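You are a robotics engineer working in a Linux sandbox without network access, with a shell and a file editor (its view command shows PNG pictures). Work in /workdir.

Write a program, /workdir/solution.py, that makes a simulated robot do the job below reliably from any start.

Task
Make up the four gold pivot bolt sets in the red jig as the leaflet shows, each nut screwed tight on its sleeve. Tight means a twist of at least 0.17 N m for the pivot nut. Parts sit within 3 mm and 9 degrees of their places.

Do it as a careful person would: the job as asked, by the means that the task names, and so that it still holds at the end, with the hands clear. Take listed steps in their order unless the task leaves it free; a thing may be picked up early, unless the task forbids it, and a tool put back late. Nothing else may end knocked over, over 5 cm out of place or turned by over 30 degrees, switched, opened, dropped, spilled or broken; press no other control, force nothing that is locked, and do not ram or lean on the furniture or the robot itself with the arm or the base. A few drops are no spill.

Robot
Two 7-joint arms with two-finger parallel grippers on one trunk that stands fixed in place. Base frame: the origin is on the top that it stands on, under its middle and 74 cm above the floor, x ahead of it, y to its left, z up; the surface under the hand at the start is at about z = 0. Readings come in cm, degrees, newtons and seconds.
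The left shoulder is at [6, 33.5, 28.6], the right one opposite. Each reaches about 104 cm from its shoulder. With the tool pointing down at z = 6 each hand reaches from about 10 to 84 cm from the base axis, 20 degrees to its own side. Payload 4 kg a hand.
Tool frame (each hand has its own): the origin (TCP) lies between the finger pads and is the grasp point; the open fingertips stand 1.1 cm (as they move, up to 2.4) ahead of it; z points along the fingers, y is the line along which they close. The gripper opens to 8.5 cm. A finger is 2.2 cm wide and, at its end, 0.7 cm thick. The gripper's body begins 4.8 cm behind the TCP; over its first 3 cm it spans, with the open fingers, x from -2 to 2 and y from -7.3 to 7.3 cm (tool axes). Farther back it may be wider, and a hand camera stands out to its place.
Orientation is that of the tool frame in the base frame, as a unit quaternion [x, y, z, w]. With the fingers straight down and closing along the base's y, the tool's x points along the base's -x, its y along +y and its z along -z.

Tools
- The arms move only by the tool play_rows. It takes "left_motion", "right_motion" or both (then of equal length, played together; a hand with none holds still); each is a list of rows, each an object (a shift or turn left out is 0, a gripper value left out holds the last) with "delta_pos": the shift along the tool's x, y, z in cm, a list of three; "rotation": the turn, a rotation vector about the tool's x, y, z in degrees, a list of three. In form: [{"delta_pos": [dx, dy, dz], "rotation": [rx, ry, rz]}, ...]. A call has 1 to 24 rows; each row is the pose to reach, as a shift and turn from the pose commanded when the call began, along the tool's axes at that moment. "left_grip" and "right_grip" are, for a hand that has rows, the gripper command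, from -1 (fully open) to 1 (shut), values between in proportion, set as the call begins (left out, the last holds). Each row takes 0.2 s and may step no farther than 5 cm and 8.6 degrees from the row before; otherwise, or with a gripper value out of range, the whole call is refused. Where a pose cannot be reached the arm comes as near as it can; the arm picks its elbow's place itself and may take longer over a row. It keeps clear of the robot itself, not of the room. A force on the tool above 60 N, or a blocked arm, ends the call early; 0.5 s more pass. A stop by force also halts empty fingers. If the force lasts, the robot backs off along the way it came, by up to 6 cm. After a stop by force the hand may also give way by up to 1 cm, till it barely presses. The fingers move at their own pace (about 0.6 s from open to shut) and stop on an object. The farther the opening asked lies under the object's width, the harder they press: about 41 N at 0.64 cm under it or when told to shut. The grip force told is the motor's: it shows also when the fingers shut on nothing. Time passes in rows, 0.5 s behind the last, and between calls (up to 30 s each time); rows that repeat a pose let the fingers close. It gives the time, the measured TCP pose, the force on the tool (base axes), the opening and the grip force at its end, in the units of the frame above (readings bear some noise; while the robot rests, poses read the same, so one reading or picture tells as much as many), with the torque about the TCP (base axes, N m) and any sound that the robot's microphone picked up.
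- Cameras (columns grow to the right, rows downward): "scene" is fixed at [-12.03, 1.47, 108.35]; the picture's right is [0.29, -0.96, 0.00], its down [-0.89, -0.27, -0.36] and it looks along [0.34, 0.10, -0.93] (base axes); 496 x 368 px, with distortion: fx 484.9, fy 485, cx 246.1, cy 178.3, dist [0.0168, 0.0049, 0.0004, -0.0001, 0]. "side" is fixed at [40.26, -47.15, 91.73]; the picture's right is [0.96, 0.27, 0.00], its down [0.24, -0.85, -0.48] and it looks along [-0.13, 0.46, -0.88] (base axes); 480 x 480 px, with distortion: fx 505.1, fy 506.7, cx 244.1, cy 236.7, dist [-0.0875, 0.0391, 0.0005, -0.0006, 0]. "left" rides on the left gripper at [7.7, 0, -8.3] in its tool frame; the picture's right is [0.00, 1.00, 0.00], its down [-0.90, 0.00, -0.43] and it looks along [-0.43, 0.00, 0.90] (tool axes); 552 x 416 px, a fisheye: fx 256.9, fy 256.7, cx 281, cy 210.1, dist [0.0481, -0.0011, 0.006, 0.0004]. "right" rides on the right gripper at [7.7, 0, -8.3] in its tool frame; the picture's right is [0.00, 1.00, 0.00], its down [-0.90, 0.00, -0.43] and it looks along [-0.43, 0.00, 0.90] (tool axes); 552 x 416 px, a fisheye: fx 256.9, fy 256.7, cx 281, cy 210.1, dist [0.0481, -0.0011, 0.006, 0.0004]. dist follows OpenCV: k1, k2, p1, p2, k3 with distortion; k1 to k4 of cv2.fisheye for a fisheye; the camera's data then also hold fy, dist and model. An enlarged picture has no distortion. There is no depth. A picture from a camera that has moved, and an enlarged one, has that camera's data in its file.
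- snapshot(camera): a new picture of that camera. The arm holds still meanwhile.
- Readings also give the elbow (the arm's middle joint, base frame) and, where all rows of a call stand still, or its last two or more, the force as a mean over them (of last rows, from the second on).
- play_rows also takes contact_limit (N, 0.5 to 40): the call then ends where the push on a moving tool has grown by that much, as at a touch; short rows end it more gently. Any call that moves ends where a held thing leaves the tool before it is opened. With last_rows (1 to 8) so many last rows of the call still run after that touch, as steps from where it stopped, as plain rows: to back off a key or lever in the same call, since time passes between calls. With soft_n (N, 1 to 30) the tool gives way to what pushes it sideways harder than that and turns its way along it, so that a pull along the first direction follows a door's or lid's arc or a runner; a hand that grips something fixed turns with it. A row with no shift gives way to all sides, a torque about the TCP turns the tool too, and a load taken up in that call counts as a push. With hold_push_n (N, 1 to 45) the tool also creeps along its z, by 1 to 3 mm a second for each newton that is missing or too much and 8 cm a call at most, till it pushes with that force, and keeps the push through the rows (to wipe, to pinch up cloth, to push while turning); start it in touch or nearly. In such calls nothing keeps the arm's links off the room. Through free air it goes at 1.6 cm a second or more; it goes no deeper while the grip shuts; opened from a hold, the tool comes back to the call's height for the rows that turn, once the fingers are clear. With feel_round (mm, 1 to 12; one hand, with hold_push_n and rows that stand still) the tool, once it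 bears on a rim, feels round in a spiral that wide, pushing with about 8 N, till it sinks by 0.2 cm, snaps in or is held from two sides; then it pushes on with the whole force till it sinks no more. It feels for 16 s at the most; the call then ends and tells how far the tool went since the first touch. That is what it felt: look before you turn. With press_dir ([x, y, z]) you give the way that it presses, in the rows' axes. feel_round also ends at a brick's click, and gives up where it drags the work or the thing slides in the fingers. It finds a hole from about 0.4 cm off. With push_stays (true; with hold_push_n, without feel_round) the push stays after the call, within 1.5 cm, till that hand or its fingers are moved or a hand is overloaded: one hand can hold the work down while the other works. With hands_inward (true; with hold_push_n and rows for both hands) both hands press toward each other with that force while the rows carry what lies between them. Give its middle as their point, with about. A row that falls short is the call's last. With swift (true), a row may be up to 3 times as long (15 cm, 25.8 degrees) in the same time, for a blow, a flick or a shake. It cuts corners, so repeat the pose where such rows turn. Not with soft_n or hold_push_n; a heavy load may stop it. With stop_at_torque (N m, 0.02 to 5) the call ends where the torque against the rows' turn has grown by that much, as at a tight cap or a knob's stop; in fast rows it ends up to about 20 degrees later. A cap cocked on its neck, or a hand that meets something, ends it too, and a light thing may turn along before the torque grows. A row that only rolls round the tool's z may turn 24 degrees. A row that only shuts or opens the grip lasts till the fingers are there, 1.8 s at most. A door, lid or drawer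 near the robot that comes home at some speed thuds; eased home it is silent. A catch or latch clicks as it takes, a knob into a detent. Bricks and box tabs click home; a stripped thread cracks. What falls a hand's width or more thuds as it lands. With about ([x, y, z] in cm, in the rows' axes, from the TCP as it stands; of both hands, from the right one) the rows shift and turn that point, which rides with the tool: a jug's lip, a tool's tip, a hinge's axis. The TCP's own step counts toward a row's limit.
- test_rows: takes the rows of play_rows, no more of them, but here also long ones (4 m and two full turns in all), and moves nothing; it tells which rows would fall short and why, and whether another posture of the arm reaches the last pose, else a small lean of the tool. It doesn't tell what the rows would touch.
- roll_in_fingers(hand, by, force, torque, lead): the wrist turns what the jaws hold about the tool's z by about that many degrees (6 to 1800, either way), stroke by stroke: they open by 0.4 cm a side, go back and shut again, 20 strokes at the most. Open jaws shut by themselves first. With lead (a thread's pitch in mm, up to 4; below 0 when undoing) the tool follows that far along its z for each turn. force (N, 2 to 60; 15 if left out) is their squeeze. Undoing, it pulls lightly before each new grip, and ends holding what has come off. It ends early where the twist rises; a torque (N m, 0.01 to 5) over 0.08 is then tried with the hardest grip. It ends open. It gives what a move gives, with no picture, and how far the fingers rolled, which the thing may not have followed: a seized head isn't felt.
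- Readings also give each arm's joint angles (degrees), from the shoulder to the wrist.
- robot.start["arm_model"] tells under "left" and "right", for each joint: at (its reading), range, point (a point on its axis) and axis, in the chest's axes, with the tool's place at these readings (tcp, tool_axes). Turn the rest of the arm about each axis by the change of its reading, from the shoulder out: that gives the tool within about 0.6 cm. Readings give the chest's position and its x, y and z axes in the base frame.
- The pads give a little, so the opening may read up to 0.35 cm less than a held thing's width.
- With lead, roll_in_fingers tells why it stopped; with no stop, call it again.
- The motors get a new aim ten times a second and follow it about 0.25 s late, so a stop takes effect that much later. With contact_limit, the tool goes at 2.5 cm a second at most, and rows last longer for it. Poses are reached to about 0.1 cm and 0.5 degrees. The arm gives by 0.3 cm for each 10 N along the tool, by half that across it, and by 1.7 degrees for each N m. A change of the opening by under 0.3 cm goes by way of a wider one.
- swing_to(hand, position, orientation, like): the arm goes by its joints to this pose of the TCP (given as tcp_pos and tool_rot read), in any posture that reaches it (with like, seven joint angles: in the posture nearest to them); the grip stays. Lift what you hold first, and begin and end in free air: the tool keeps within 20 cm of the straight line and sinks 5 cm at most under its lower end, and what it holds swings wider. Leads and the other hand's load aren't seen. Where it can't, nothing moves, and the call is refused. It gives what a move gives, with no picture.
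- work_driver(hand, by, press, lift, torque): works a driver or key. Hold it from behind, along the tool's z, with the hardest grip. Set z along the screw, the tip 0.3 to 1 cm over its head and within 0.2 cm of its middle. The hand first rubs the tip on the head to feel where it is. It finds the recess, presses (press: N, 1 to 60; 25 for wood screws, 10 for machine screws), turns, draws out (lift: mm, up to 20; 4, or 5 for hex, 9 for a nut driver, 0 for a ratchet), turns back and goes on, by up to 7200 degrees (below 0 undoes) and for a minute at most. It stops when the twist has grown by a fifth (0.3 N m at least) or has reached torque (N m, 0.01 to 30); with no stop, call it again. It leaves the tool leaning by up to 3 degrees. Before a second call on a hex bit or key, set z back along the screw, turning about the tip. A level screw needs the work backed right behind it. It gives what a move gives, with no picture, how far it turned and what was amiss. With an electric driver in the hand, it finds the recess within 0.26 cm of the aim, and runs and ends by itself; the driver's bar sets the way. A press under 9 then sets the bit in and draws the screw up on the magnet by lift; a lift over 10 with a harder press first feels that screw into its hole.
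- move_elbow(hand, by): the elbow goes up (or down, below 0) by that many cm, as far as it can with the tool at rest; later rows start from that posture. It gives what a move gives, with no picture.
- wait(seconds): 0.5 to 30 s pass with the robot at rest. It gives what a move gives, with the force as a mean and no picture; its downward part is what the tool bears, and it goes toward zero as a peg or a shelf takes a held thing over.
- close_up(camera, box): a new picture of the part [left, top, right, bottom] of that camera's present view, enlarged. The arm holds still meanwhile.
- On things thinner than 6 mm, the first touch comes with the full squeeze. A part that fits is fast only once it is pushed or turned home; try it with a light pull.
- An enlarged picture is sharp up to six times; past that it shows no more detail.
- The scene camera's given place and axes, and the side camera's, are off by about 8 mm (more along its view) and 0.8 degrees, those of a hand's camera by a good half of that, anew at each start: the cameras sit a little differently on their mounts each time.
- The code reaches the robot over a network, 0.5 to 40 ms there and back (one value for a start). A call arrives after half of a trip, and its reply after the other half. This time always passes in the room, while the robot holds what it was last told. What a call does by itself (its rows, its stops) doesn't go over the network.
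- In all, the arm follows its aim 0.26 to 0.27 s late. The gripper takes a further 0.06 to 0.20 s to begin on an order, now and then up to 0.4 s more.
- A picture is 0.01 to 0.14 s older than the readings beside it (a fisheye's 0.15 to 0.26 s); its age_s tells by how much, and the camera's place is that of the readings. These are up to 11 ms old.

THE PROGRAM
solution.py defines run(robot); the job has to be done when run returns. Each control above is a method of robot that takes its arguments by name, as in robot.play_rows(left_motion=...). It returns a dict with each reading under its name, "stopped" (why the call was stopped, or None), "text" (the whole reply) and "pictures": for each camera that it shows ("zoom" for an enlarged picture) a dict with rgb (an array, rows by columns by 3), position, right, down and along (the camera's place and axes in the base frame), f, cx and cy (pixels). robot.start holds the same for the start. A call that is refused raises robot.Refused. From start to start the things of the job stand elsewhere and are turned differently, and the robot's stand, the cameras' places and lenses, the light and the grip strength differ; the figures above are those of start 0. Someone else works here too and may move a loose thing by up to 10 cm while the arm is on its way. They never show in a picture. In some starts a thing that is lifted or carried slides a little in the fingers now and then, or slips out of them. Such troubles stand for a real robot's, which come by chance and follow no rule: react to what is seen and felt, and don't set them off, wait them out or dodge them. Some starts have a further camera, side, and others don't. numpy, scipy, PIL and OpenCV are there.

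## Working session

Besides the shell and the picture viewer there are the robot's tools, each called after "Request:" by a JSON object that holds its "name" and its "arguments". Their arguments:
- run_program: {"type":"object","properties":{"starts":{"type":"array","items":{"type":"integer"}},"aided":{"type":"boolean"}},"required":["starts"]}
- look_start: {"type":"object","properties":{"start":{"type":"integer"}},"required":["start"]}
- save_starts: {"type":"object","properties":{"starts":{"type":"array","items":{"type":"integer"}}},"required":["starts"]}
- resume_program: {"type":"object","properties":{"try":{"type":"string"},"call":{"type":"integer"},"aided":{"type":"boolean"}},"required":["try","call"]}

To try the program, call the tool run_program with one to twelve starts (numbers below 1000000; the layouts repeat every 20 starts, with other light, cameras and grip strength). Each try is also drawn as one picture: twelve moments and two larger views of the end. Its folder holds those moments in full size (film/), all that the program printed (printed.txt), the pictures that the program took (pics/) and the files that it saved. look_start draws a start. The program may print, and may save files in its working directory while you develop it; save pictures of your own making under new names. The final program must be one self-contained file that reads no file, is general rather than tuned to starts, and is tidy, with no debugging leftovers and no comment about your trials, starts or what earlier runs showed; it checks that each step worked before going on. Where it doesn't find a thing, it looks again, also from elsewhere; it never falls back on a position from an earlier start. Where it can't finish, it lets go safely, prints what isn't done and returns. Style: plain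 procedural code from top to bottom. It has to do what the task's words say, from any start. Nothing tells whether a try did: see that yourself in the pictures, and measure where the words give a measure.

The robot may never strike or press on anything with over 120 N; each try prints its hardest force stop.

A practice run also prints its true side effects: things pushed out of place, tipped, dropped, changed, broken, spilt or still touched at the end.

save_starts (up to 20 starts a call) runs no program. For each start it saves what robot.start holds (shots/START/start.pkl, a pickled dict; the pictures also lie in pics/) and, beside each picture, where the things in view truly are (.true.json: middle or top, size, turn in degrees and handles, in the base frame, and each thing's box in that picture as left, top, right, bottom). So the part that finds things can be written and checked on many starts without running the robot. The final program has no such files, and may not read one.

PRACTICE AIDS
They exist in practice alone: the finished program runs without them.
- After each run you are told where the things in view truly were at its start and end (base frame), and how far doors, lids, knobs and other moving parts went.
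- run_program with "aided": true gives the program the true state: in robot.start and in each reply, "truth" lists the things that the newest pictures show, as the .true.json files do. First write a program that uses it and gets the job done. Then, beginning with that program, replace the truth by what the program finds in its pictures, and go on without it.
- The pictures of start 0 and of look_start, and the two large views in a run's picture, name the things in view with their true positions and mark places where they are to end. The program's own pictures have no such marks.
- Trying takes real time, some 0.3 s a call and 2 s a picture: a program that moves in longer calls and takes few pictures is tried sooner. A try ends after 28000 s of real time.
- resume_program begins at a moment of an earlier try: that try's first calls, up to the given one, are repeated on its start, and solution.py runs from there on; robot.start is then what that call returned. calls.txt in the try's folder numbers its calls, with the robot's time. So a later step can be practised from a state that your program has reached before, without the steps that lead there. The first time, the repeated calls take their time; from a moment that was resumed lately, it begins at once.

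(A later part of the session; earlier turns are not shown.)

```bash
cd /workdir; cat dev/src/60_plan.py dev/src/65_travel.py
```

```text
# ---------------------------------------------------------------- planning

def hand_balls(width):
    """A hand at some opening, as balls (x, y, z, radius) in its tool frame."""
    half, tip = width / 2, np.interp(width, [3, 6, FULL_OPENING], [FINGERTIP, 1.95, 1.1])
    knuckle = np.interp(width, [0, FULL_OPENING], [2.2, 5.4])
    finger = np.array([(-0.55, half + 0.3, tip - 0.6, 0.6), (0.55, half + 0.3, tip - 0.6, 0.6),
                       (0, half + 0.5, tip - 1.8, 1.2), (0, half + 0.8, tip - 3.3, 1.4),
                       (0, half + 1.2, tip - 4.8, 1.8), (0, knuckle, tip - 6.5, 2.1),
                       (0, knuckle / 2 + 2.2, -7, 2.3), (0, 4.2, -9.3, 2.5)])
    camera = [(8.2, 0, -10, 2.5), (5.5, 0, -12, 1.8), (5, 2.5, -17, 2.6), (5, -2.5, -17, 2.6)]
    body = [(0, 0, -7.4, 2.6), (0, 0, -11.5, 4.2), (-4.6, 0, -11.2, 2.3), (0, 0, -WRIST_TO_TCP, 6)]
    return np.vstack([finger, finger * [1, -1, 1, 1], camera, body, [(0, 0, z, 4.9) for z in (-15, -19, -23, -27)]])


def part_balls(kind, held):
    """A held part as balls in the tool frame."""
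    height, radius = KINDS[kind].height, KINDS[kind].radius
    small = min(height / 2, 0.65)
    middles = np.vstack([ring(radius - small, z, 6) for z in np.linspace(small, height - small, int(height / 2) + 1)])
    return np.c_[apply(held, middles), np.full(len(middles), small)]


def obstacles(job, hand, but=()):
    """Everything that a hand has to keep off, but for some parts."""
    other = HANDS[hand == "left"]
    parked = [block(shift(*PARK[other][:3]) @ shift(0, 0, 20), (0, 0, 22), 9),
              block(shift(*SHOULDER[other][:2], 55), (0, 0, 22), 6)]
    parts = [part for part in job.loose + sum(job.stacks, []) if not any(part is left_out for left_out in but)]
    return (job.walls + job.leaflet + job.racks + robot_blocks() + parked + jig_blocks(job)
            + [piece for part in parts for piece in part_blocks(part)])


def clearances(stances, balls, blocks):
    """How far a set of balls stays from each block, at each stance."""
    middles = np.array([apply(tool_pose(stance), balls[:, :3]) for stance in stances])
    table = (middles[..., 2] - balls[:, 3])[:, balls[:, 2] < -2].min(axis=1)
    return np.array([(distance(obstacle, middles) - balls[:, 3]).min(axis=1) for obstacle in blocks] + [table]).T


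def travel_height(stance, balls):
    """The height at which a hand in this attitude passes over every part."""
    return CLEAR_HEIGHT - (balls[:, :3] @ tool_pose(stance)[2, :3] - balls[:, 3]).min()


def ranked(job, hand, stances, balls, but):
    """Those stances that a hand can come straight down to, each with a cost, the cheapest first."""
    columns = []
    for stance in stances:
        stance = unwound(hand, stance)
        column = np.linspace(stance, at_height(stance, stance[2] + CLEAR_HEIGHT), 5)
        if joint_margin(hand, column) > 0:
            columns.append(column)
    if not columns:
        return []
    gaps = clearances(np.vstack(columns), balls, obstacles(job, hand, but)).reshape(len(columns), 5, -1).min(axis=1)
    options = [(8 * np.exp(-gap / 0.8).sum() + 2 * np.exp(-joint_margin(hand, column) / 15) + abs(column[0, 4]) / 12,
                column[0]) for column, gap in zip(columns, gaps) if gap.min() > 0.1]
    return sorted(options, key=lambda option: option[0])


def turning_step(kind):
    """A bolt fits its pocket, and a nut the fingers, only at every sixth of a turn."""
    return 60 if "bolt" in kind or kind == "nut" else 15


def grasps(part):
    """The stances in which the fingers could take a part."""
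    pinch = apply(part.pose, [0, 0, KINDS[part.kind].pinch])
    yaws = bearing(part.pose[:, 0]) + np.arange(0, 360, 60 if part.kind == "nut" else 15)
    stances = []
    for lean in (0, 12, -12, 24, -24, 36, -36):
        lowest = FINGERTIP * np.cos(np.radians(lean)) + FINGER_HALF_WIDTH * np.sin(np.radians(abs(lean))) + 0.2
        for yaw in yaws:
            x, y, z = apply(tool_pose([*pinch, yaw, lean]), [0, 0, -PINCH_DEPTH])
            stances.append(np.array([x, y, max(z, lowest), yaw, lean]))
    return stances


def standing_lean(held):
    """The tool's lean at which a held part is upright."""
    return np.degrees(np.arctan2(-held[0, 2], -held[2, 2]))


def standing(kind, held, place, yaw):
    """The stance near a yaw that stands a held part on a place; a bolt's corners go along that place's x."""
    lean = standing_lean(held)
    if "bolt" in kind:
        yaw -= wrap(bearing((tool_pose([0, 0, 0, yaw, lean]) @ held)[:, 0]) - bearing(place[:, 0]), 60)
    return np.r_[place[:3, 3] - (tool_pose([0, 0, 0, yaw, lean]) @ held)[:3, 3], yaw, lean]


def placings(job, hand, part, held, place, but=()):
    """The ways to stand a held part on a place, the best first."""
    yaws = np.arange(0, 360, 60 if "bolt" in part.kind else 15)
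    stances = [standing(part.kind, held, place, yaw) for yaw in yaws]
    return ranked(job, hand, stances, hand_balls(KINDS[part.kind].width + SPARE_OPENING), [part, *but])


def seat(job, hand, index):
    """Where the next part of a set belongs, as this hand reckons it."""
    below = sum(HEAD_HEIGHT if "bolt" in part.kind else KINDS[part.kind].height for part in job.stacks[index])
    return job.jig_for[hand] @ pocket(index) @ shift(0, 0, below)


def tip_height(index):
    return PLATE_TOP + KINDS[STEPS[0][index]].height


def release_place(job, hand, kind, index):
    """How far down the fingers bring a part: a nut to the bolt's tip, a washer as far as the hand can go."""
    place = seat(job, hand, index)
    if kind == "nut":
        place[2, 3] = tip_height(index)
    if kind == "washer":
        place[2, 3] = max(COLLAR_TOP + 0.9, tip_height(index) - 6)
    return place


def fittings(job, hand, part, held, index):
    """The ways to put a held part into its set, the best first."""
    if part.kind == "nut" and (abs(standing_lean(held)) > 5 or abs(held[0, 3]) > 0.3):
        return []
    return placings(job, hand, part, held, release_place(job, hand, part.kind, index), job.stacks[index])


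def pick_options(job, parts, index, hands=HANDS):
    """The ways to take one of these parts for a set, the best first; best are those that need no second grip."""
    options = []
    for hand in hands:
        for part in parts:
            balls = hand_balls(KINDS[part.kind].width + SPARE_OPENING)
            leans = []
            for cost, stance in ranked(job, hand, grasps(part), balls, [part]):
                leans.append(stance[4])
                if leans.count(stance[4]) <= 3:
                    onward = fittings(job, hand, part, np.linalg.inv(tool_pose(stance)) @ part.pose, index)
                    cost += onward[0][0] if onward else 20
                    cost += abs(stance[3] - present_stance(job, hand)[3]) / 400 if hand == job.working else 0.8
                    options.append(SimpleNamespace(cost=cost, hand=hand, part=part, stance=stance))
    return sorted(options, key=lambda option: option.cost)


def free_spots(job, hand, part):
    """Places on the bare table that both hands reach, the roomiest first."""
    spots = grid(np.arange(16, 45, 2.0), np.arange(-20, 21, 2.0), 0).reshape(-1, 3)
    room = np.min([distance(obstacle, spots) for obstacle in obstacles(job, hand, [part])], axis=0)
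    spans = np.array([np.linalg.norm(spots[:, :2] - SHOULDER[side][:2], axis=1) for side in HANDS])
    merit = np.minimum(room, 7) - 0.1 * np.abs(spans - 45).max(axis=0)
    return [shift(*spots[k]) for k in np.argsort(-merit)[:30] if room[k] > 3]


def route(job, hand, end, balls):
    """The corners of a clear way from where a hand is to a stance, first straight up; None if there is none."""
    start = present_stance(job, hand)
    start[2] = max(start[2], travel_height(start, balls))
    blocks = obstacles(job, hand)
    needed = np.minimum(clearances([start, end], balls, blocks).min(axis=0) - 0.3,
                        [1.0 if obstacle.half_sizes.max() < 6 else 3.0 for obstacle in blocks] + [3.0])
    ways = [[start, end]]
    for rise in (0, 8, 20):
        for spot in grid(np.arange(20, 57, 9), np.arange(-54, 55, 9), max(start[2], end[2]) + rise).reshape(-1, 3):
            before, after = np.r_[spot, start[3:]], np.r_[spot, end[3:]]
            ways += [[start, before, end], [start, after, end], [start, before, after, end]]
    ways.sort(key=lambda way: np.linalg.norm(np.diff(way, axis=0) * [1, 1, 1, 0.4, 0.4], axis=1).sum())
    for way in ways:
        stances = between(way)
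        if joint_margin(hand, stances) > min(joint_margin(hand, [start, end]), 0) - 1:
            if np.all(clearances(stances, balls, blocks) > needed):
                return way
    return None


# ---------------------------------------------------------------- getting about

def carried_balls(job, hand):
    """A hand with what it holds; an empty hand travels fully open."""
    if job.held is None:
        return hand_balls(FULL_OPENING)
    return np.vstack([hand_balls(opening(job, hand)), part_balls(job.held.kind, job.held.pose)])


def can_reach(job, hand, corners):
    """Ask the robot whether its arm can go through these stances."""
    stances = between([present_stance(job, hand), *corners])
    picks = np.unique(np.linspace(len(stances) - 1, 0, 20).round().astype(int))
    rows = as_rows([difference(job.aim[hand], tool_pose(stance)) for stance in stances[picks]])
    return f"{hand} hand would fall short" not in job.robot.test_rows(**{hand + "_motion": rows})


def travel(job, hand, end, onward=()):
    """Bring a hand to a stance by a clear way, if it can also go onward from there. Returns whether it went."""
    if job.working not in (None, hand):
        park(job, job.working)
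    end = unwound(hand, end)
    way = route(job, hand, end, carried_balls(job, hand))
    if way is None or not can_reach(job, hand, way + list(onward)):
        log("  no way", hand, end.round(1), way is not None)  # DEV
        return False
    job.working = hand
    stopped = move(job, hand, *way, settle=2, width=FULL_OPENING if job.held is None else None)
    if stopped or np.linalg.norm(measured(job, hand)[:3, 3] - end[:3]) > 1:
        raise Setback(f"the {hand} hand did not get to where it was going: {stopped}")
    if abs(job.readings[hand + "_joint angles"][2]) > 40:
        job.readings.update(job.robot.move_elbow(hand=hand, by=20))
    return True


def swing_to_park(job, hand):
    pose = tool_pose(PARK[hand])
    job.readings.update(job.robot.swing_to(hand=hand, position=pose[:3, 3].tolist(), like=PARK_JOINTS[hand],
                                           orientation=Rotation.from_matrix(pose[:3, :3]).as_quat().tolist()))
    job.aim[hand] = measured(job, hand)
    if np.linalg.norm(job.aim[hand][:3, 3] - pose[:3, 3]) > 2:
        raise Setback(f"the {hand} arm did not get out of the way")


def park(job, hand):
    """Take a hand up and out of the other one's way, with its elbow up."""
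    if not travel(job, hand, PARK[hand]):
        move(job, hand, at_height(present_stance(job, hand), PARK[hand][2] - 10))
    swing_to_park(job, hand)
    job.working = None


def look_from(job, lookouts, height):
    """Wide views from some lookouts, each given as x, y and yaw and taken by the hand on that side."""
    views = []
    for hand in sorted(HANDS, key=lambda hand: hand != job.working):
        for x, y, yaw in lookouts:
            if (y > 0) == (hand == "left") and travel(job, hand, (x, y, height, yaw, 0)):
                views.append(snapshot(job, hand))
                views[-1].masks = colours(views[-1])
    return views


def calibrate(job, hand, views):
    """Look at the jig from several sides, to learn where it is for this hand and how the camera sits."""
    azimuth = bearing(job.jig[:3, 3] - SHOULDER[hand])
    views = [view for view in views if view.hand == hand]
    for lift in (0, 3):
        for x, y, z, turn in ((-2, 0, 24, -60), (0, 6, 14, -125), (0, -6, 14, -40), (0, 6, 14, 40),
                              (0, -6, 14, 125), (-2, 0, 24, 60)):
            if travel(job, hand, [*apply(job.jig, [x, y, z + lift]), azimuth + turn + 180, 0]):
                views.append(close_up(job, hand, [apply(job.jig, [0, y / 2, PLATE_TOP])], 11))
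        if fit_jig(job, hand, views):
            job.jig_for[hand] = job.jig
            return
    raise Setback(f"the {hand} camera does not show the jig's pockets clearly")


def get_bearings(job):
    """Find the jig, calibrate both cameras on it and map what stands round it."""
    for hand in HANDS:
        stance = present_stance(job, hand)
        move(job, hand, at_height(stance, max(stance[2], 36)), width=FULL_OPENING)
        swing_to_park(job, hand)
    lookouts = [(30, -55, 180), (42, -30, 180), (22, -6, 180), (30, -12, -90), (36, -35, -90),
                (36, 35, 90), (42, 30, 180), (22, 6, 180), (30, 12, 90)]
    views = []
    for height in (34, 42):
        views += look_from(job, lookouts, height)
        job.jig = find_jig(views)
        if job.jig is not None:
            break
    else:
        raise Setback("the red jig is not to be seen")
    for hand in sorted(HANDS, key=lambda hand: hand != job.working):
        calibrate(job, hand, views)
    for view in views:
        view.pose = view.told @ nudge(job.mount[view.hand])
    find_room(job, views)


def survey(job):
    """Look over the whole table for loose parts, each time from somewhat different lookouts."""
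    x, y = ((31, 0), (37, -7), (26, 4))[job.surveys % 3]
    job.surveys += 1
    along = sorted(job.jig[1, 3] + y + np.arange(-45, 46, 15), key=abs)
    lookouts = [(x - 9, side * 8, 180) for side in (1, -1)] + [(x, place, 90 * np.sign(place)) for place in along]
    job.loose = []
    parts = find_parts(job, look_from(job, lookouts + [(x + 11, side * 30, 180) for side in (1, -1)], 27))
    wanted = [step[index] for index, stack in enumerate(job.stacks) for step in STEPS[len(stack):]]
    for part in parts:
        disproved = sum(kind == part.kind and np.linalg.norm(middle_of(part) - place) < 1 for kind, place in job.misses)
        if part.kind in wanted and disproved < 2:
            wanted.remove(part.kind)
            job.loose.append(part)
    _surveyed(job, parts, wanted)  # DEV
```

```bash
cd /workdir; cat dev/src/70_steps.py
```

```text
# ---------------------------------------------------------------- handling the parts

def corners_of(part):
    return apply(part.pose, [[0, 0, 0], [0, 0, KINDS[part.kind].height]])


def locate(job, hand, part):
    """Look closely at a loose part below the hand and correct its pose."""
    view = close_up(job, hand, corners_of(part), 4)
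    pose, fit = fit_part(view, part, (1.2, 1.2, 0, 0, 0, 0, 30 * (turning_step(part.kind) == 60)))
    _versus_truth(part.kind, pose)  # DEV
    if fit < GOOD_FIT:
        job.misses.append((part.kind, middle_of(part)))
        raise Setback(f"the {part.kind} is not where it was seen")
    part.pose = pose


def go_above(job, options):
    """Bring a hand over the first grasp that it can get to."""
    for option in options[:25]:
        above = at_height(option.stance, max(travel_height(option.stance, hand_balls(0)), option.stance[2] + 5))
        if travel(job, option.hand, above, [option.stance]):
            log("  option", option.hand, option.part.kind, option.stance.round(1), round(option.cost, 1))  # DEV
            return option
    raise Setback("no hand can get at the part")


def pick(job, kind, index):
    """Take a loose part of this kind. Returns the hand that holds it."""
    parts = [part for part in job.loose if part.kind == kind]
    if not parts:
        raise Setback(f"no loose {kind} is in sight")
    option = go_above(job, pick_options(job, parts, index))
    part, looked = option.part, None
    for _ in range(4):
        if option.hand == looked:
            break
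        looked = option.hand
        locate(job, looked, part)
        option = go_above(job, pick_options(job, [part], index))
    hand, stance, width = option.hand, option.stance, KINDS[kind].width

    near = max(stance[2] + 1, corners_of(part)[:, 2].max() + FINGERTIP + 1.5)
    set_grip(job, hand, width + SPARE_OPENING)
    if move(job, hand, at_height(stance, near), step=1.5) or move(job, hand, stance, step=0.5, settle=1, contact_limit=6):
        raise Setback(f"the fingers met something on their way down to the {kind}")
    held = np.linalg.inv(measured(job, hand)) @ part.pose
    set_grip(job, hand, 0)
    if abs(opening(job, hand) - width) > 0.3:
        raise Setback(f"the fingers did not close on the {kind}")
    held[1, 3] = 0
    job.loose = [other for other in job.loose if other is not part]
    job.held = new_part(kind, held)
    if move(job, hand, at_height(stance, stance[2] + 2), step=0.7):
        raise Setback(f"the {kind} did not come up")
    return hand


def held_part(job, hand):
    """The part in the fingers, in the base frame."""
    return new_part(job.held.kind, measured(job, hand) @ job.held.pose)


def check_hold(job, hand, view):
    """Correct the pose of the part in the fingers from a close view; it may have slid."""
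    tool, part = measured(job, hand), held_part(job, hand)
    if abs(opening(job, hand) - KINDS[part.kind].width) > 0.3:
        raise Setback(f"the {part.kind} has left the fingers")
    covers, twist = finger_corners(tool, opening(job, hand)), 12 * ("bolt" in part.kind)
    pose, fit = fit_part(view, part, (0.15, 0.05, 0.01, 0, 0.1, 0, twist), tool, covers)
    _versus_truth(part.kind, pose)  # DEV
    slid_pose, slid_fit = fit_part(view, part, (0.8, 0.05, 0.8, 0, 10, 0, twist), tool, covers)
    _versus_truth(part.kind, slid_pose)  # DEV
    if slid_fit > max(fit + 0.08, GOOD_FIT):
        pose, fit = slid_pose, slid_fit
    if fit > GOOD_FIT:
        job.held.pose = np.linalg.inv(tool) @ pose
    return fit > GOOD_FIT


def let_go(job, hand):
    """Open the fingers a little and rise straight up."""
    width = opening(job, hand) + SPARE_OPENING * (job.readings[hand + "_grip_force"] > 5)
    set_grip(job, hand, width)
    job.held = None
    stance = present_stance(job, hand)
    move(job, hand, at_height(stance, max(travel_height(stance, hand_balls(0)), stance[2])), step=2, settle=2)


def set_down(job, hand):
    """Stand the held part on a free spot, where it can be taken afresh."""
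    part = job.held
    for place in free_spots(job, hand, part):
        for cost, stance in placings(job, hand, part, part.pose, place)[:2]:
            if travel(job, hand, at_height(stance, travel_height(stance, carried_balls(job, hand))), [stance]):
                move(job, hand, at_height(stance, stance[2] + 2), step=1.5)
                move(job, hand, at_height(stance, stance[2] - 1), step=0.2, contact_limit=4)
                job.loose.append(new_part(part.kind, place))
                let_go(job, hand)
                return
    raise Setback(f"there is no free spot for the {part.kind}")


def foot_height(job, hand):
    return held_part(job, hand).pose[2, 3]


def press(job, hand, rows, **options):
    """Push the held part straight down for some rows."""
    down = (-job.aim[hand][2, :3]).tolist()
    return play(job, hand, [np.zeros(6)] * rows, press_dir=down, **options)


def bring_in(job, hand, index):
    """Lower the held part into its pocket or over its bolt. Returns False if it has to be gripped afresh."""
    part = job.held
    for cost, stance in fittings(job, hand, part, part.pose, index)[:6]:
        above = at_height(stance, travel_height(stance, carried_balls(job, hand)))
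        above[:2] += 2.5 * spin(0, 0, stance[3])[:2, 0]
        if travel(job, hand, above, [at_height(stance, above[2]), stance]):
            log("  fitting", stance.round(1), round(cost, 1))  # DEV
            break
    else:
        return False
    place = release_place(job, hand, part.kind, index)
    mouth = tip_height(index) if job.stacks[index] else COLLAR_TOP
    view = close_up(job, hand, [*corners_of(held_part(job, hand)), [*place[:2, 3], mouth]], 2.5)
    if not check_hold(job, hand, view) or not fittings(job, hand, part, part.pose, index):
        return False
    stance = standing(part.kind, part.pose, place, stance[3])
    hang = stance[2] - place[2, 3]
    if move(job, hand, at_height(stance, above[2]), at_height(stance, mouth + hang + 0.7), step=1.5, settle=1):
        raise Setback(f"the {part.kind} did not get to its set")
    beyond = {"washer": 0, "nut": 0.7}.get(part.kind, 0.2)
    stance[2] -= beyond
    move(job, hand, stance, step=0.15 if part.kind == "nut" else 0.3, contact_limit=4)
    log("  short by", round(foot_height(job, hand) - place[2, 3], 2))  # DEV
    if part.kind != "nut" and foot_height(job, hand) > place[2, 3] + 0.3:
        press(job, hand, 3, hold_push_n=8, feel_round=3)
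        move(job, hand, at_height(present_stance(job, hand), stance[2]), step=0.3, contact_limit=4)
        log("  now short by", round(foot_height(job, hand) - place[2, 3], 2))  # DEV
    if abs(foot_height(job, hand) - place[2, 3]) > 0.45:
        raise Setback(f"the {part.kind} does not go into place")
    return True


def screw_down(job, hand):
    """Run the held nut down its bolt until it takes the tightening torque."""
    for _ in range(5):
        reply = job.robot.roll_in_fingers(hand=hand, by=1800, lead=THREAD_PITCH, torque=TIGHTENING_TORQUE)
        job.readings.update(reply)
        job.aim[hand] = measured(job, hand)
        if "rose to the torque" in (reply["stopped"] or ""):
            return
    raise Setback("the nut does not get tight")


def is_seated(job, hand, kind, index):
    """Look whether a part sits in its place in a set, from above it."""
    part = new_part(kind, seat(job, hand, index))
    view = close_up(job, hand, corners_of(part), 3)
    covers = finger_corners(measured(job, hand), opening(job, hand))
    if job.stacks[index] and kind != "nut":
        top = part.pose[2, 3] + KINDS[kind].height
        covers.append(np.vstack([ring(0.85, top), ring(0.85, tip_height(index))]) + [*part.pose[:2, 3], 0])
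    part.shape.bores = []
    pose, fit = fit_part(view, part, (0.1, 0.1, 0.5, 0, 0, 0, 30 * (kind == "nut") + 6 * ("bolt" in kind)), covers=covers)
    _versus_truth(part.kind, pose)  # DEV
    return fit > GOOD_FIT and np.linalg.norm(pose[:3, 3] - part.pose[:3, 3]) < 0.3


def recover(job):
    """After a setback, put down what is still held, and look the table over again."""
    hand = job.working
    if job.held is not None and abs(opening(job, hand) - KINDS[job.held.kind].width) < 0.3:
        set_down(job, hand)
    elif hand is not None:
        let_go(job, hand)
    survey(job)


def add_part(job, kind, index):
    """Put the next part into a set, trying again after setbacks."""
    for _ in range(4):
        try:
            log("=====", kind, index)  # DEV
            hand = pick(job, kind, index)
            if not bring_in(job, hand, index):
                set_down(job, hand)
                continue
            if kind == "nut":
                screw_down(job, hand)
            let_go(job, hand)
            if not is_seated(job, hand, kind, index):
                print("NOT SEATED")
            job.stacks[index].append(new_part(kind, seat(job, hand, index)))
            return
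        except Setback as setback:
            print(f"Set {index + 1}: {setback}.")
            recover(job)


def run(robot):
    job = SimpleNamespace(robot=robot, readings=dict(robot.start), mount={hand: np.zeros(6) for hand in HANDS},
                          working=None, held=None, jig=None, jig_for={}, walls=[], leaflet=[], racks=[], tape=None,
                          loose=[], stacks=[[], [], [], []], misses=[], surveys=0)
    job.aim = {hand: measured(job, hand) for hand in HANDS}
    job.lens = {hand: as_view(job, hand, robot.start["pictures"][hand]) for hand in HANDS}
    get_bearings(job)
    survey(job)
    for done, step in enumerate(STEPS):
        for index, kind in enumerate(step):
            if len(job.stacks[index]) == done:
                add_part(job, kind, index)
    park(job, job.working)
    print("done", [len(stack) for stack in job.stacks])
```

```bash
cd /workdir; cat dev/wrap.py dev/lg dev/lib.py tmp/sv.py tmp/t7.py tmp/t8.py tmp/truth.py; ls runs; ls runs/009_start20 | head -20; df -h . | tail -1
```

```text
# ======== development wrapper
import pickle as _pk, time as _tm, traceback as _tb, sys as _sys
_LOG=open('log.txt','w'); _SH=[]; _N=[0,0]; _TR={}
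def log(*a): print(*a,file=_LOG,flush=True)
_print=print
def print(*a,**k):
    if 'file' in k: return _print(*a,**k)
    _print('##',*a,file=_LOG,flush=True)
def _flush():
    if _SH:
        _pk.dump(_SH,open(f'shots{_N[1]}.pkl','wb')); _N[1]+=1; _SH.clear()
class _Proxy:
    def __init__(s,r): s._r=r; s.start=r.start; s.Refused=r.Refused; s.last=dict(r.start); s.npic=0
    def __getattr__(s,name):
        f=getattr(s._r,name)
        def call(**k):
            fr=_sys._getframe(1); st=[]
            while fr and fr.f_code.co_name!='run': st.append(fr.f_code.co_name); fr=fr.f_back
            st='/'.join([x for x in st if x not in('play','follow','move','close_up','snapshot','<listcomp>','<genexpr>')][:2][::-1])
            try: r=f(**k)
            except s.Refused as e: log('REFUSED',name,st,e); raise
            _N[0]+=1
            if name in('snapshot','close_up'):
                p=dict(list(r['pictures'].values())[0]); h=k['camera']
                p['png']=cv2.imencode('.png',np.asarray(p.pop('rgb')))[1]
                p.update(tag=st,hand=h,truth=r.get('truth'),call=_N[0],readings={a:b for a,b in s.last.items() if a.startswith(('left_','right_'))})
                _TR['truth']=r.get('truth')
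                _SH.append(p); log(_N[0],st,'pic',s.npic); s.npic+=1
                if len(_SH)>=30:_flush()
            elif name=='test_rows':
                log(_N[0],st,'test',{a:b for a,b in r.items() if a not in('text','pictures','truth','stopped')})
            else:
                s.last.update(r)
                h=k.get('hand') or ('left' if 'left_motion' in k else 'right')
                o={a:(len(b) if 'motion' in a else round(b,2) if isinstance(b,float) else b) for a,b in k.items()}
                extra=[l[:110] for l in r['text'].split('\n') if not l.startswith(('left_','right_','chest','time')) and 'joints allow' not in l]
                T=shift(0,0); T[:3,:3]=Rotation.from_quat(r[h+'_tool_rot']).as_matrix()
                log(_N[0],st,h[0].upper(),'' if name=='play_rows' else name,' '.join(f"{a.replace(h+'_','')[:7]}={b}" for a,b in o.items()),'t',r.get('time'),r[h+'_tcp_pos'],'yl %.1f %.1f'%yaw_and_lean(T),'F',r[h+'_wrist_force'],'Tz',r[h+'_wrist_torque'][2],'w',r[h+'_gripper_width'],'g',r[h+'_grip_force'],'q',[round(a) for a in r[h+'_joint angles']],*extra)
            return r
        return call
def _drawn(view,px,found,tag):
    im=np.ascontiguousarray(view.rgb.astype(np.uint8)[...,::-1])
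    for u in px: cv2.circle(im,tuple((u*16).round().astype(int).tolist()),16,(0,255,0),-1,cv2.LINE_AA,4)
    _TR['n']=_TR.get('n',0)+1
    cv2.putText(im,f"{_N[0]} {tag}",(3,25),0,.9,(255,255,0),2); cv2.imwrite(f"fit_{_N[0]:04d}_{_TR['n']:03d}.jpg",im,[1,80])
def _versus_truth(kind,pose):
    T=[t for t in _TR.get('truth') or [] if t['name'].replace('pivot ','')==kind]
    if not T: return
    m=apply(pose,[0,0,KINDS[kind].height/2]); t=min(T,key=lambda t:np.linalg.norm(m-t['centre']))
    log('    truth err',(m-t['centre']).round(2),'yaw',round(wrap(bearing(pose[:,0])-t.get('yaw',0)-30,60),1) if 'bolt' in kind or kind=='nut' else '', {a:b for a,b in t.items() if a in('size','tilt')})
def _surveyed(job,parts,wanted):
    log('SURVEY missing',wanted,[f"{p.kind} {middle_of(p).round(1)} {'' if is_upright(p) else 'LYING '}{p.score:.2f}{'' if any(p is q for q in job.loose) else ' UNUSED'}" for p in parts])
np.set_printoptions(suppress=True,linewidth=200)
_run=run
def run(robot):
    t=_tm.time()
    try: _run(_Proxy(robot))
    except Exception: log(_tb.format_exc()); raise
    finally: _flush(); log('real',round(_tm.time()-t),'cpu',round(_tm.process_time()))
#!/bin/bash
# usage: lg RUN from to
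sed -n "$2,$3p" /workdir/runs/$1/log.txt | grep -v " test {}$" | sed -E -e 's/; the commanded pose[^"]*//g' -e 's/, /,/g' -e 's/motion=/n/' -e 's/ t [0-9.]+ / /' -e 's/ g [0-9.]+ / /' -e "s/\{'size'[^}]*\}//" | cut -c1-${4:-230}
import sys,glob; sys.path[:0]=['/workdir/dev','/workdir/tmp']
from mont import load,mont
from truth import truth
import types
S=types.ModuleType('S'); S.log=print
exec(compile(''.join(open(f).read() for f in sorted(glob.glob('/workdir/dev/src/*.py'))),'/workdir/tmp/all.py','exec'),S.__dict__)
open('/workdir/tmp/all.py','w').write(''.join(open(f).read() for f in sorted(glob.glob('/workdir/dev/src/*.py'))))
globals().update({k:v for k,v in S.__dict__.items() if not k.startswith('__')})
np.set_printoptions(suppress=True,linewidth=200,precision=3)
def blank(): return SimpleNamespace(mount={h:np.zeros(6) for h in HANDS})

DR=[]
def _drawn(view,px,found,tag):
    im=np.ascontiguousarray(view.rgb.astype(np.uint8))
    for u in px: cv2.circle(im,tuple((u*16).round().astype(int).tolist()),16,(0,255,0),-1,cv2.LINE_AA,4)
    cv2.putText(im,tag,(3,25),0,.9,(0,255,255),2); DR.append(im)
S._drawn=_drawn
from t2 import *
import os
np.set_printoptions(legacy='1.25')
def cases(run):
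    f=f'/workdir/tmp/cache_{run}.pkl'
    if not os.path.exists(f):
        P=[]
        for g in sorted(glob.glob(f'/workdir/runs/{run}/shots*.pkl'),key=lambda s:(len(s),s)): P+=pickle.load(open(g,'rb'))
        for p in P:
            if 'get_bearings' in p['tag']: p['rgb']=cv2.imdecode(p['png'],1)
        job=blank(); B=[p for p in P if 'get_bearings' in p['tag']]; V=[as_view(job,p['hand'],p) for p in B]
        W=[v for v in V if v.fisheye is not None]
        for v in W: v.masks=colours(v)
        job.jig=find_jig(W)
        for h in HANDS: assert fit_jig(job,h,[v for v in V if v.hand==h])
        G=[];last=False
        for p in P:
            p.pop('rgb',None)
            s='survey/look' in p['tag']
            if s and (not last or p['call']-G[-1][-1]['call']>25 or len(G[-1])>=11+2*(run>'010')): G.append([])
            if s: G[-1].append(p)
            last=s
        pickle.dump((job.__dict__,[p for p in B if p.get('model')=='fisheye'],G),open(f,'wb'))
    d,B,G=pickle.load(open(f,'rb')); job=SimpleNamespace(**d)
    def views(g):
        W=[as_view(job,p['hand'],dict(p,rgb=cv2.imdecode(p['png'],1))) for p in g]
        for v in W: v.masks=colours(v)
        return W
    find_room(job,views(B))
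    for g in G:
        T=[]
        for p in g:
            for t in p['truth'] or []:
                if not any(o['name']==t['name'] and np.linalg.norm(np.subtract(o['centre'],t['centre']))<.5 for o in T): T.append(t)
        if not T: T=truth(int(run.split('start')[1])%20)
        job.stacks=[[] for _ in range(4)]; L=[]
        for t in T:
            t['kind']=t['name'].replace('pivot ','')
            k=[k for k in range(4) if np.linalg.norm((job.jig@pocket(k))[:2,3]-t['centre'][:2])<.6]
            if k: job.stacks[k[0]].append(new_part(t['kind'],shift(*t['centre'])@shift(0,0,-KINDS[t['kind']].height/2)))
            else: L.append(t)
        yield job,views(g),L
        if not g[0]['truth']: break
def crop(v,c,r=30):
    u=project(v,c).round().astype(int); pad=lambda a:np.pad(a,((r,r),(r,r),(0,0)))[u[1]:u[1]+2*r,u[0]:u[0]+2*r]
    m=np.dstack([v.patches['gold'],v.patches['dark'],v.patches['white']])*255
    return np.vstack([pad(v.rgb),pad(m)]).astype(np.uint8)
if __name__=='__main__':
    S.log=lambda *a:0; ims=[];tags=[]; N=int(os.environ.get('N',3))
    for run in sys.argv[1:]:
        for n,(job,W,L) in zip(range(N),cases(run)):
            t0=time.time(); parts=find_parts(job,W); out=[]; low=1;md=0
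            for p in parts:
                m=middle_of(p); t=min(L,key=lambda t:np.linalg.norm(m-t['centre'])) if L else dict(centre=np.zeros(3),kind=''); d=np.linalg.norm(m-t['centre'])
                if t['kind']==p.kind and d<1: t['hit']=1; low=min(low,p.score); md=max(md,d)
                else: out.append(('FALSE',p.kind+('' if is_upright(p) else ' lying'),m.round(1),round(p.score,2)))
            out+=[('MISS',t['kind'],np.array(t['centre']),'') for t in L if 'hit' not in t]
            print(run,n,len(L),f'low {low:.2f} err {md:.1f} {time.time()-t0:.0f}s',*[' '.join(map(str,o)) for o in out],sep=' | ')
            for o in out:
                key=run[-3:]+o[0][0]+o[1][:5]+str(o[2][:2].round())
                if key in tags: continue
                vs=sorted([v for v in W if in_sight(v,o[2])],key=lambda v:np.linalg.norm(v.pose[:3,3]-o[2]))[:4]
                if vs: ims.append(np.hstack([crop(v,o[2]) for v in (vs*4)[:4]])); tags.append(key)
    if ims: mont(ims[:16],4,480,tags=tags)
from t2 import *
def fk(m,q):
    T=np.eye(4)
    for a,p,ax,v in zip(m['at'],m['point'],m['axis'],q): T=T@shift(*p)@spin(*(np.array(ax)*(v-a)))@shift(*-np.array(p))
    tool=shift(*m['tcp']); tool[:3,:3]=np.array(m['tool_axes']).T
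    return shift(0,0,28.58)@T@tool
for s in range(20):
    st=pickle.load(open(f'/workdir/shots/{s}/start.pkl','rb')); out=[]
    for h in HANDS:
        m=st['arm_model'][h]
        if s==0:
            r=least_squares(lambda q:np.r_[difference(fk(m,q),tool_pose(PARK[h])),q[2]],PARK_JOINTS[h]); print(h,r.x.round()); PARK_JOINTS[h]=r.x
        P=np.array([fk(m,q)[:3,3] for q in np.linspace(m['at'],PARK_JOINTS[h],20)])
        out+=[P[0].round(),P.min(0).round(),P.max(0).round()]
    print(s,*out)
from t3 import *
def dry(job,T,verbose=True):
    job.loose=[new_part(t['name'].replace('pivot ',''),shift(*t['centre'][:2],2.6*('washer' in t['name']))@spin(0,0,t['yaw']+30)) for t in T]
    job.stacks=[[],[],[],[]]; job.working=None; job.held=None; job.jig_for={h:job.jig for h in HANDS}
    cur={h:unwound(h,PARK[h]) for h in HANDS}; S.present_stance=lambda job,h:cur[h].copy()
    for step in STEPS:
        for i,kind in enumerate(step):
            t=time.time(); O=pick_options(job,[p for p in job.loose if p.kind==kind],i)
            if not O: print('NONE',kind,[p.pose[:2,3] for p in job.loose if p.kind==kind]); continue
            o=O[0]; h=o.hand
            if job.working not in(None,h): cur[job.working]=unwound(job.working,PARK[job.working])
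            job.working=h
            ab=at_height(o.stance,max(travel_height(o.stance,hand_balls(0)),o.stance[2]+5)); w=route(job,h,ab,hand_balls(8.5)); cur[h]=ab
            g=clearances(np.linspace(o.stance,ab,6),hand_balls(KINDS[kind].width+1.5),obstacles(job,h,[o.part])).min()
            job.loose=[p for p in job.loose if p is not o.part]; held=np.linalg.inv(tool_pose(o.stance))@o.part.pose
            F=fittings(job,h,o.part,held,i); w2=None
            if F:
                B=np.vstack([hand_balls(2),part_balls(kind,held)]); ab=at_height(F[0][1],travel_height(F[0][1],B)); w2=route(job,h,ab,B); cur[h]=ab
            if verbose or o.cost>9 or not w or not w2 or g<.6: print(' ',kind,i,h,o.stance.round(),'cost',round(o.cost,1),'gap',g.round(1),w and len(w),F and (F[0][1][3].round(),F[0][0].round(1)),w2 and len(w2),round(time.time()-t,1))
            job.stacks[i].append(new_part(kind,seat(job,h,i)))
np.set_printoptions(legacy='1.25')
if __name__=='__main__':
  for run in sys.argv[1:]:
    job,W=prep(run); job.stacks=[[]]*4; find_room(job,W); T=truth(int(run.split('start')[1])%20)
    report(find_parts(job,W),T); dry(job,T)
import json,glob
def truth(s):
    out=[]
    for f in glob.glob(f'/workdir/shots/{s}/pics/*.true.json'):
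        for t in json.load(open(f))['things']:
            if not any(o['name']==t['name'] and o['centre']==t['centre'] for o in out): out.append(t)
    return sorted(out,key=lambda t:t['name'])
if __name__=='__main__':
    import numpy as np,cv2
    M=np.full((4*330,5*420,3),255,np.uint8)
    for s in range(20):
        T=truth(s)
        print(s,len(T),' '.join(f"{''.join(w[0] for w in t['name'].split())}({t['centre'][0]:.0f},{t['centre'][1]:.0f})" for t in T))
        P=np.array([t['centre'][:2] for t in T if 'washer' not in t['name']])
        D=np.linalg.norm(P[:,None]-P[None],axis=2)+np.eye(len(P))*99
        print('   mind',D.min().round(1), set((t['name'],tuple(t['size']),tuple(t['foot_top_z'])) for t in T) if s<3 else '')
002_start0
003_start0
004_start0
005_start0
006_start0
007_start0
008_start16
008_start18
008_start5
008_start9
009_start20
009_start22
009_start25
009_start36
calls.txt
film
film.png
fit_0128_001.jpg
fit_0138_002.jpg
fit_0138_003.jpg
fit_0143_004.jpg
fit_0151_005.jpg
fit_0161_006.jpg
fit_0161_007.jpg
fit_0211_008.jpg
fit_0221_009.jpg
fit_0221_010.jpg
fit_0226_011.jpg
fit_0234_012.jpg
fit_0247_013.jpg
fit_0247_014.jpg
fit_0252_015.jpg
fit_0260_016.jpg
fit_0270_017.jpg
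/dev/vda        252G  2.1G   80G   3% /
```

View /workdir/start0/pics/000_scene.png

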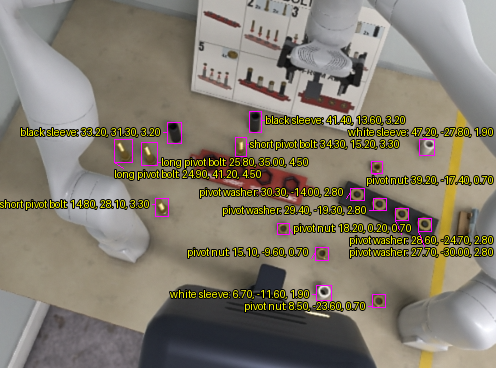

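View /workdir/tmp/a.png

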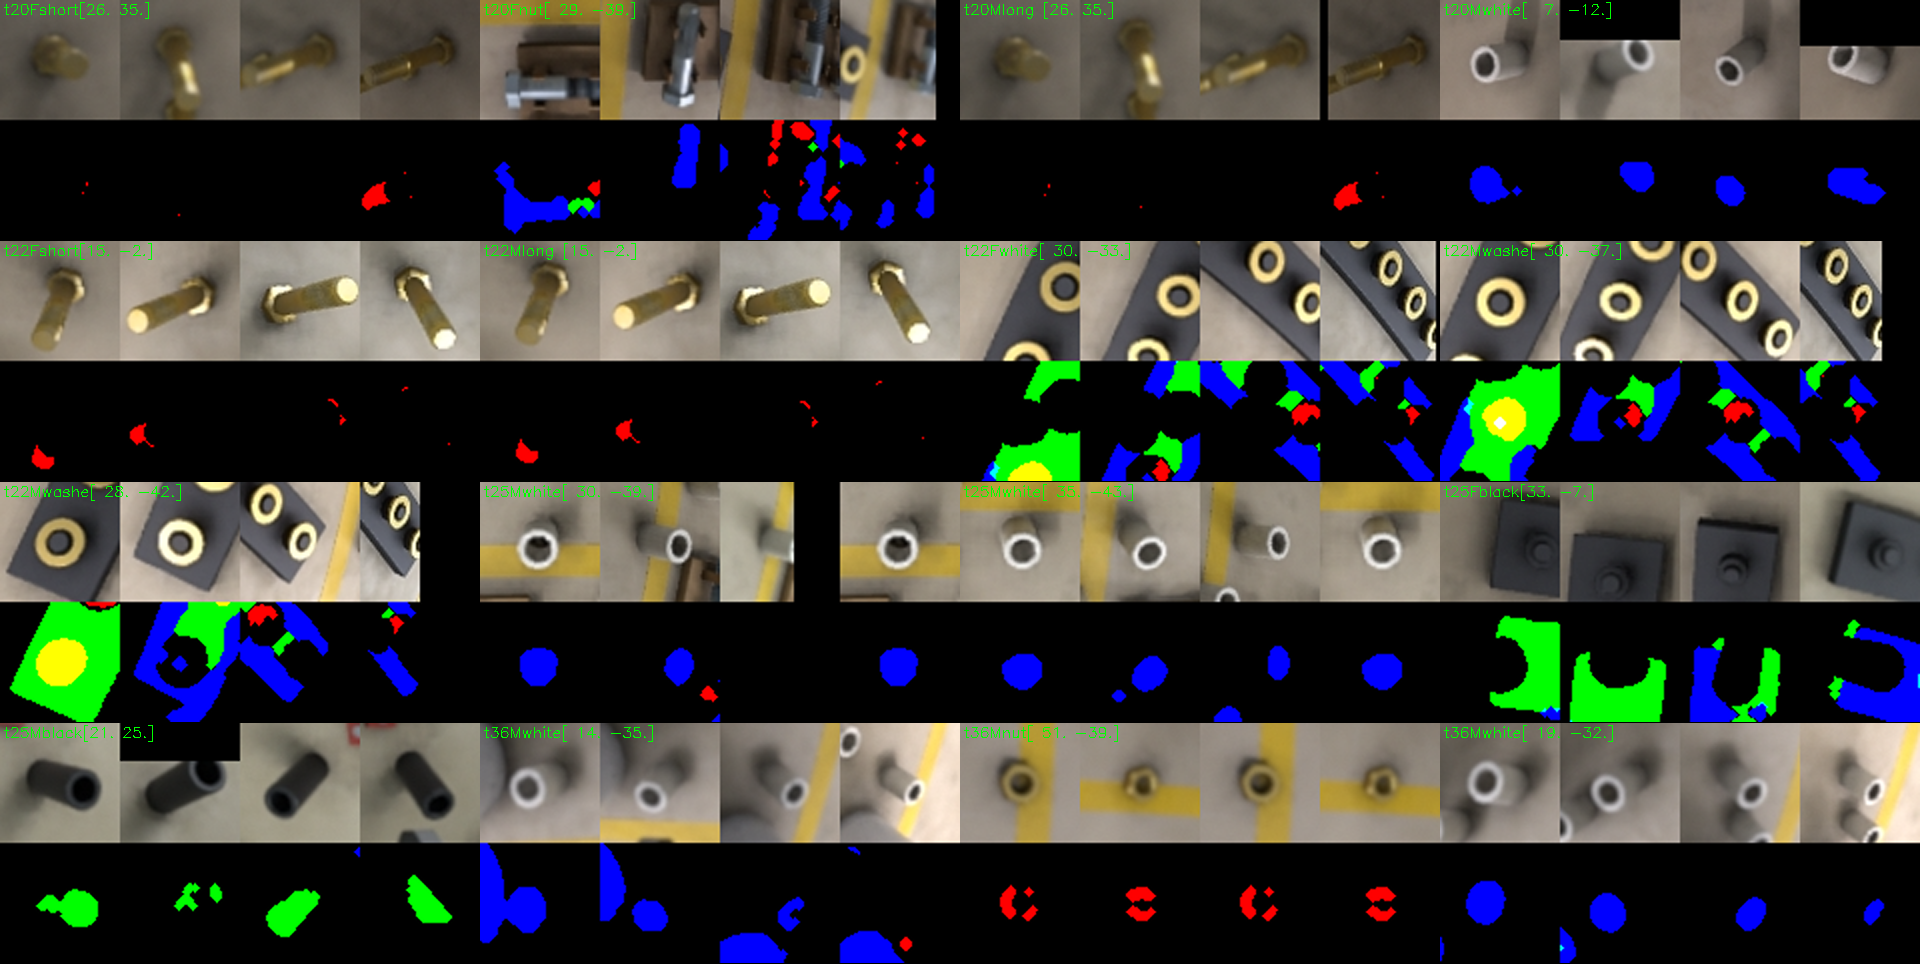

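```bash
cd /workdir; for s in 20 22 25 36; do echo == $s; grep -n -E "^##|thud|left the tool" runs/009_start$s/log.txt | cut -c1-150; done; dev/lg 009_start20 302 312 200; dev/lg 009_start22 592 601 200; grep -h swing_to runs/009_start22/log.txt | head -3 | cut -c1-420; grep -n swing runs/009_start22/calls.txt | head -3 | cut -c1-200
```

```text
== 20
196:## Set 2: the short bolt does not go into place.
312:## NOT SEATED
555:## Set 3: no loose white sleeve is in sight.
761:544 bring_in/travel R  motion=11 t 1186.4 [18.1, 0.27, 9.63] yl -134.9 -0.4 F [0.3, -0.5, -0.6] Tz 0.02 w 0.02 g 23.8 q [-92, -27, -150, 121, -23,
762:## Set 3: the right hand did not get to where it was going: stopped in row 3 (right hand): the held thing left the tool; the commanded pose is now
848:## Set 3: the nut does not get tight.
951:## Set 3: the nut does not go into place.
1036:## done [4, 4, 3, 4]
== 22
180:157 bring_in/travel L  motion=14 t 216.1 [29.27, -4.66, 17.06] yl 90.2 0.2 F [0.5, 0.1, 0.7] Tz 0.0 w 0.01 g 25.8 q [52, 27, -9, 99, 5, 55, 27] he
183:## Set 2: the short bolt has left the fingers.
325:## Set 4: the left hand did not get to where it was going: stopped in row 7 (left hand): the arm was blocked (upper arm on something outside); the
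514:## Set 4: no loose washer is in sight.
601:## NOT SEATED
759:## Set 1: the fingers did not close on the nut.
1019:## done [4, 4, 4, 4]
== 25
437:## Set 2: no loose white sleeve is in sight.
512:## Set 3: no loose white sleeve is in sight.
554:## Set 3: no loose white sleeve is in sight.
851:## done [4, 4, 4, 4]
== 36
437:## Set 2: the fingers did not close on the white sleeve.
484:## Set 2: no loose white sleeve is in sight.
532:## Set 2: no loose white sleeve is in sight.
578:## Set 2: no loose white sleeve is in sight.
626:## Set 3: no loose white sleeve is in sight.
670:## Set 3: no loose white sleeve is in sight.
713:## Set 3: no loose white sleeve is in sight.
756:## Set 3: no loose white sleeve is in sight.
908:## Set 4: the nut does not get tight.
1020:## Set 4: the nut does not go into place.
1099:## Set 4: the nut does not go into place.
1155:## done [4, 2, 2, 3]
  fit short bolt [-0.1  -0.02  0.2  -0.    1.11  0.    0.3 ] share 0.89 score 1.00
    truth err [-0.26  0.09 -0.04] yaw -0.6 
248 add_part/bring_in R  n9 [29.64,14.05,7.91] yl 164.1 24.0 F [-1.2,0.3,-0.6] Tz 0.0 w 1.57 q [-116,-52,-151,79,-45,74,-37]
249 add_part/bring_in R  n7 contact=4 [29.6,14.13,6.31] yl 164.1 24.0 F [-1.6,0.1,0.5] Tz 0.0 w 1.57 q [-116,-54,-151,80,-46,73,-36] stopped in row 7 (right hand): the force on the tool changed by as 
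  short by 0.04
250 let_go/set_grip R  n1 grip=0.28 [29.63,14.12,6.3] yl 164.1 24.0 F [-0.8,0.2,-0.1] Tz -0.02 w 3.07 q [-116,-54,-151,80,-46,73,-36]
251 add_part/let_go R  n6 [29.64,14.0,13.66] yl 163.9 24.0 F [0.6,0.3,0.3] Tz 0.0 w 3.09 q [-116,-48,-149,76,-42,81,-41]
252 add_part/is_seated pic 53
  fit short bolt [-0.26  0.11 -0.24 -0.    0.   -0.    0.13] share 0.81 score 0.83
    truth err [-0.28  0.13 -0.29] yaw 0.2 
## NOT SEATED
455 add_part/bring_in R  n4 [29.24,6.43,12.22] yl -120.0 12.0 F [-0.9,-0.2,0.0] Tz 0.02 w 2.89 q [49,41,-17,86,11,67,-9] hardest press of base,trunk or arm so far: 69 N stops so far: 1
456 add_part/bring_in R  n20 contact=4 [29.17,6.32,6.71] yl -120.1 12.0 F [0.3,-0.2,-0.1] Tz -0.03 w 2.89 q [50,46,-16,89,13,59,-10] hardest press of base,trunk or arm so far: 69 N stops so far: 1
457 add_part/bring_in R  n3 contact=4 [29.18,6.33,5.6] yl -120.1 12.4 F [-0.2,0.0,-0.2] Tz -0.03 w 2.89 q [50,47,-16,89,13,58,-10] hardest press of base,trunk or arm so far: 69 N stops so far: 1
  short by -0.01
458 let_go/set_grip R  n1 grip=-0.03 [29.17,6.33,5.59] yl -120.1 12.4 F [0.1,0.2,-0.1] Tz -0.01 w 4.39 q [50,47,-16,89,13,58,-10] hardest press of base,trunk or arm so far: 69 N stops so far: 1
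459 add_part/let_go R  n7 [29.27,6.31,13.68] yl -120.1 12.4 F [0.2,-0.8,-0.1] Tz 0.02 w 4.39 q [49,40,-17,85,11,69,-9] hardest press of base,trunk or arm so far: 69 N stops so far: 1
460 add_part/is_seated pic 92
  fit washer [-0.11 -0.26 -0.39 -0.   -0.   -0.   -0.  ] share 0.97 score 0.99
    truth err [-0.12 -0.28 -0.44] yaw  
## NOT SEATED
2 get_bearings/swing_to_park L swing_to hand=left positio=[33.0, 35.0, 45.0] like=[-5, -5, 0, 85, 0, 100, 5] orienta=[1.0, -6.123233995736766e-17, -6.123233995736766e-17, -3.749399456654644e-33] t 9.3 [32.98, 34.97, 45.03] yl -180.0 -0.2 F [0.7, -0.4, 0.0] Tz -0.01 w 8.53 g 0.1 q [-10, -5, -5, 85, 0, 100, 5]
4 get_bearings/swing_to_park R swing_to hand=right positio=[22.0, -57.0, 45.0] like=[-57, -3, 0, 83, 0, 100, 2] orienta=[0.8870108331782217, -0.46174861323503386, -5.43137488830368e-17, -2.827394806045067e-17] t 18.6 [22.06, -57.01, 45.01] yl 125.2 -0.1 F [-0.1, -0.5, 0.5] Tz -0.01 w 8.51 g 0.2 q [-51, -3, 5, 83, 0, 100, 1]
19 park/swing_to_park L swing_to hand=left positio=[33.0, 35.0, 45.0] like=[-5, -5, 0, 85, 0, 100, 5] orienta=[1.0, -6.123233995736766e-17, -6.123233995736766e-17, -3.749399456654644e-33] t 37.7 [32.99, 35.01, 45.03] yl -179.8 0.0 F [1.1, -0.4, 0.2] Tz 0.01 w 8.53 g 0.0 q [0, -5, 4, 85, 0, 100, 4]
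2:2 9.3 s swing_to
4:4 18.6 s swing_to
19:19 37.7 s swing_to
```

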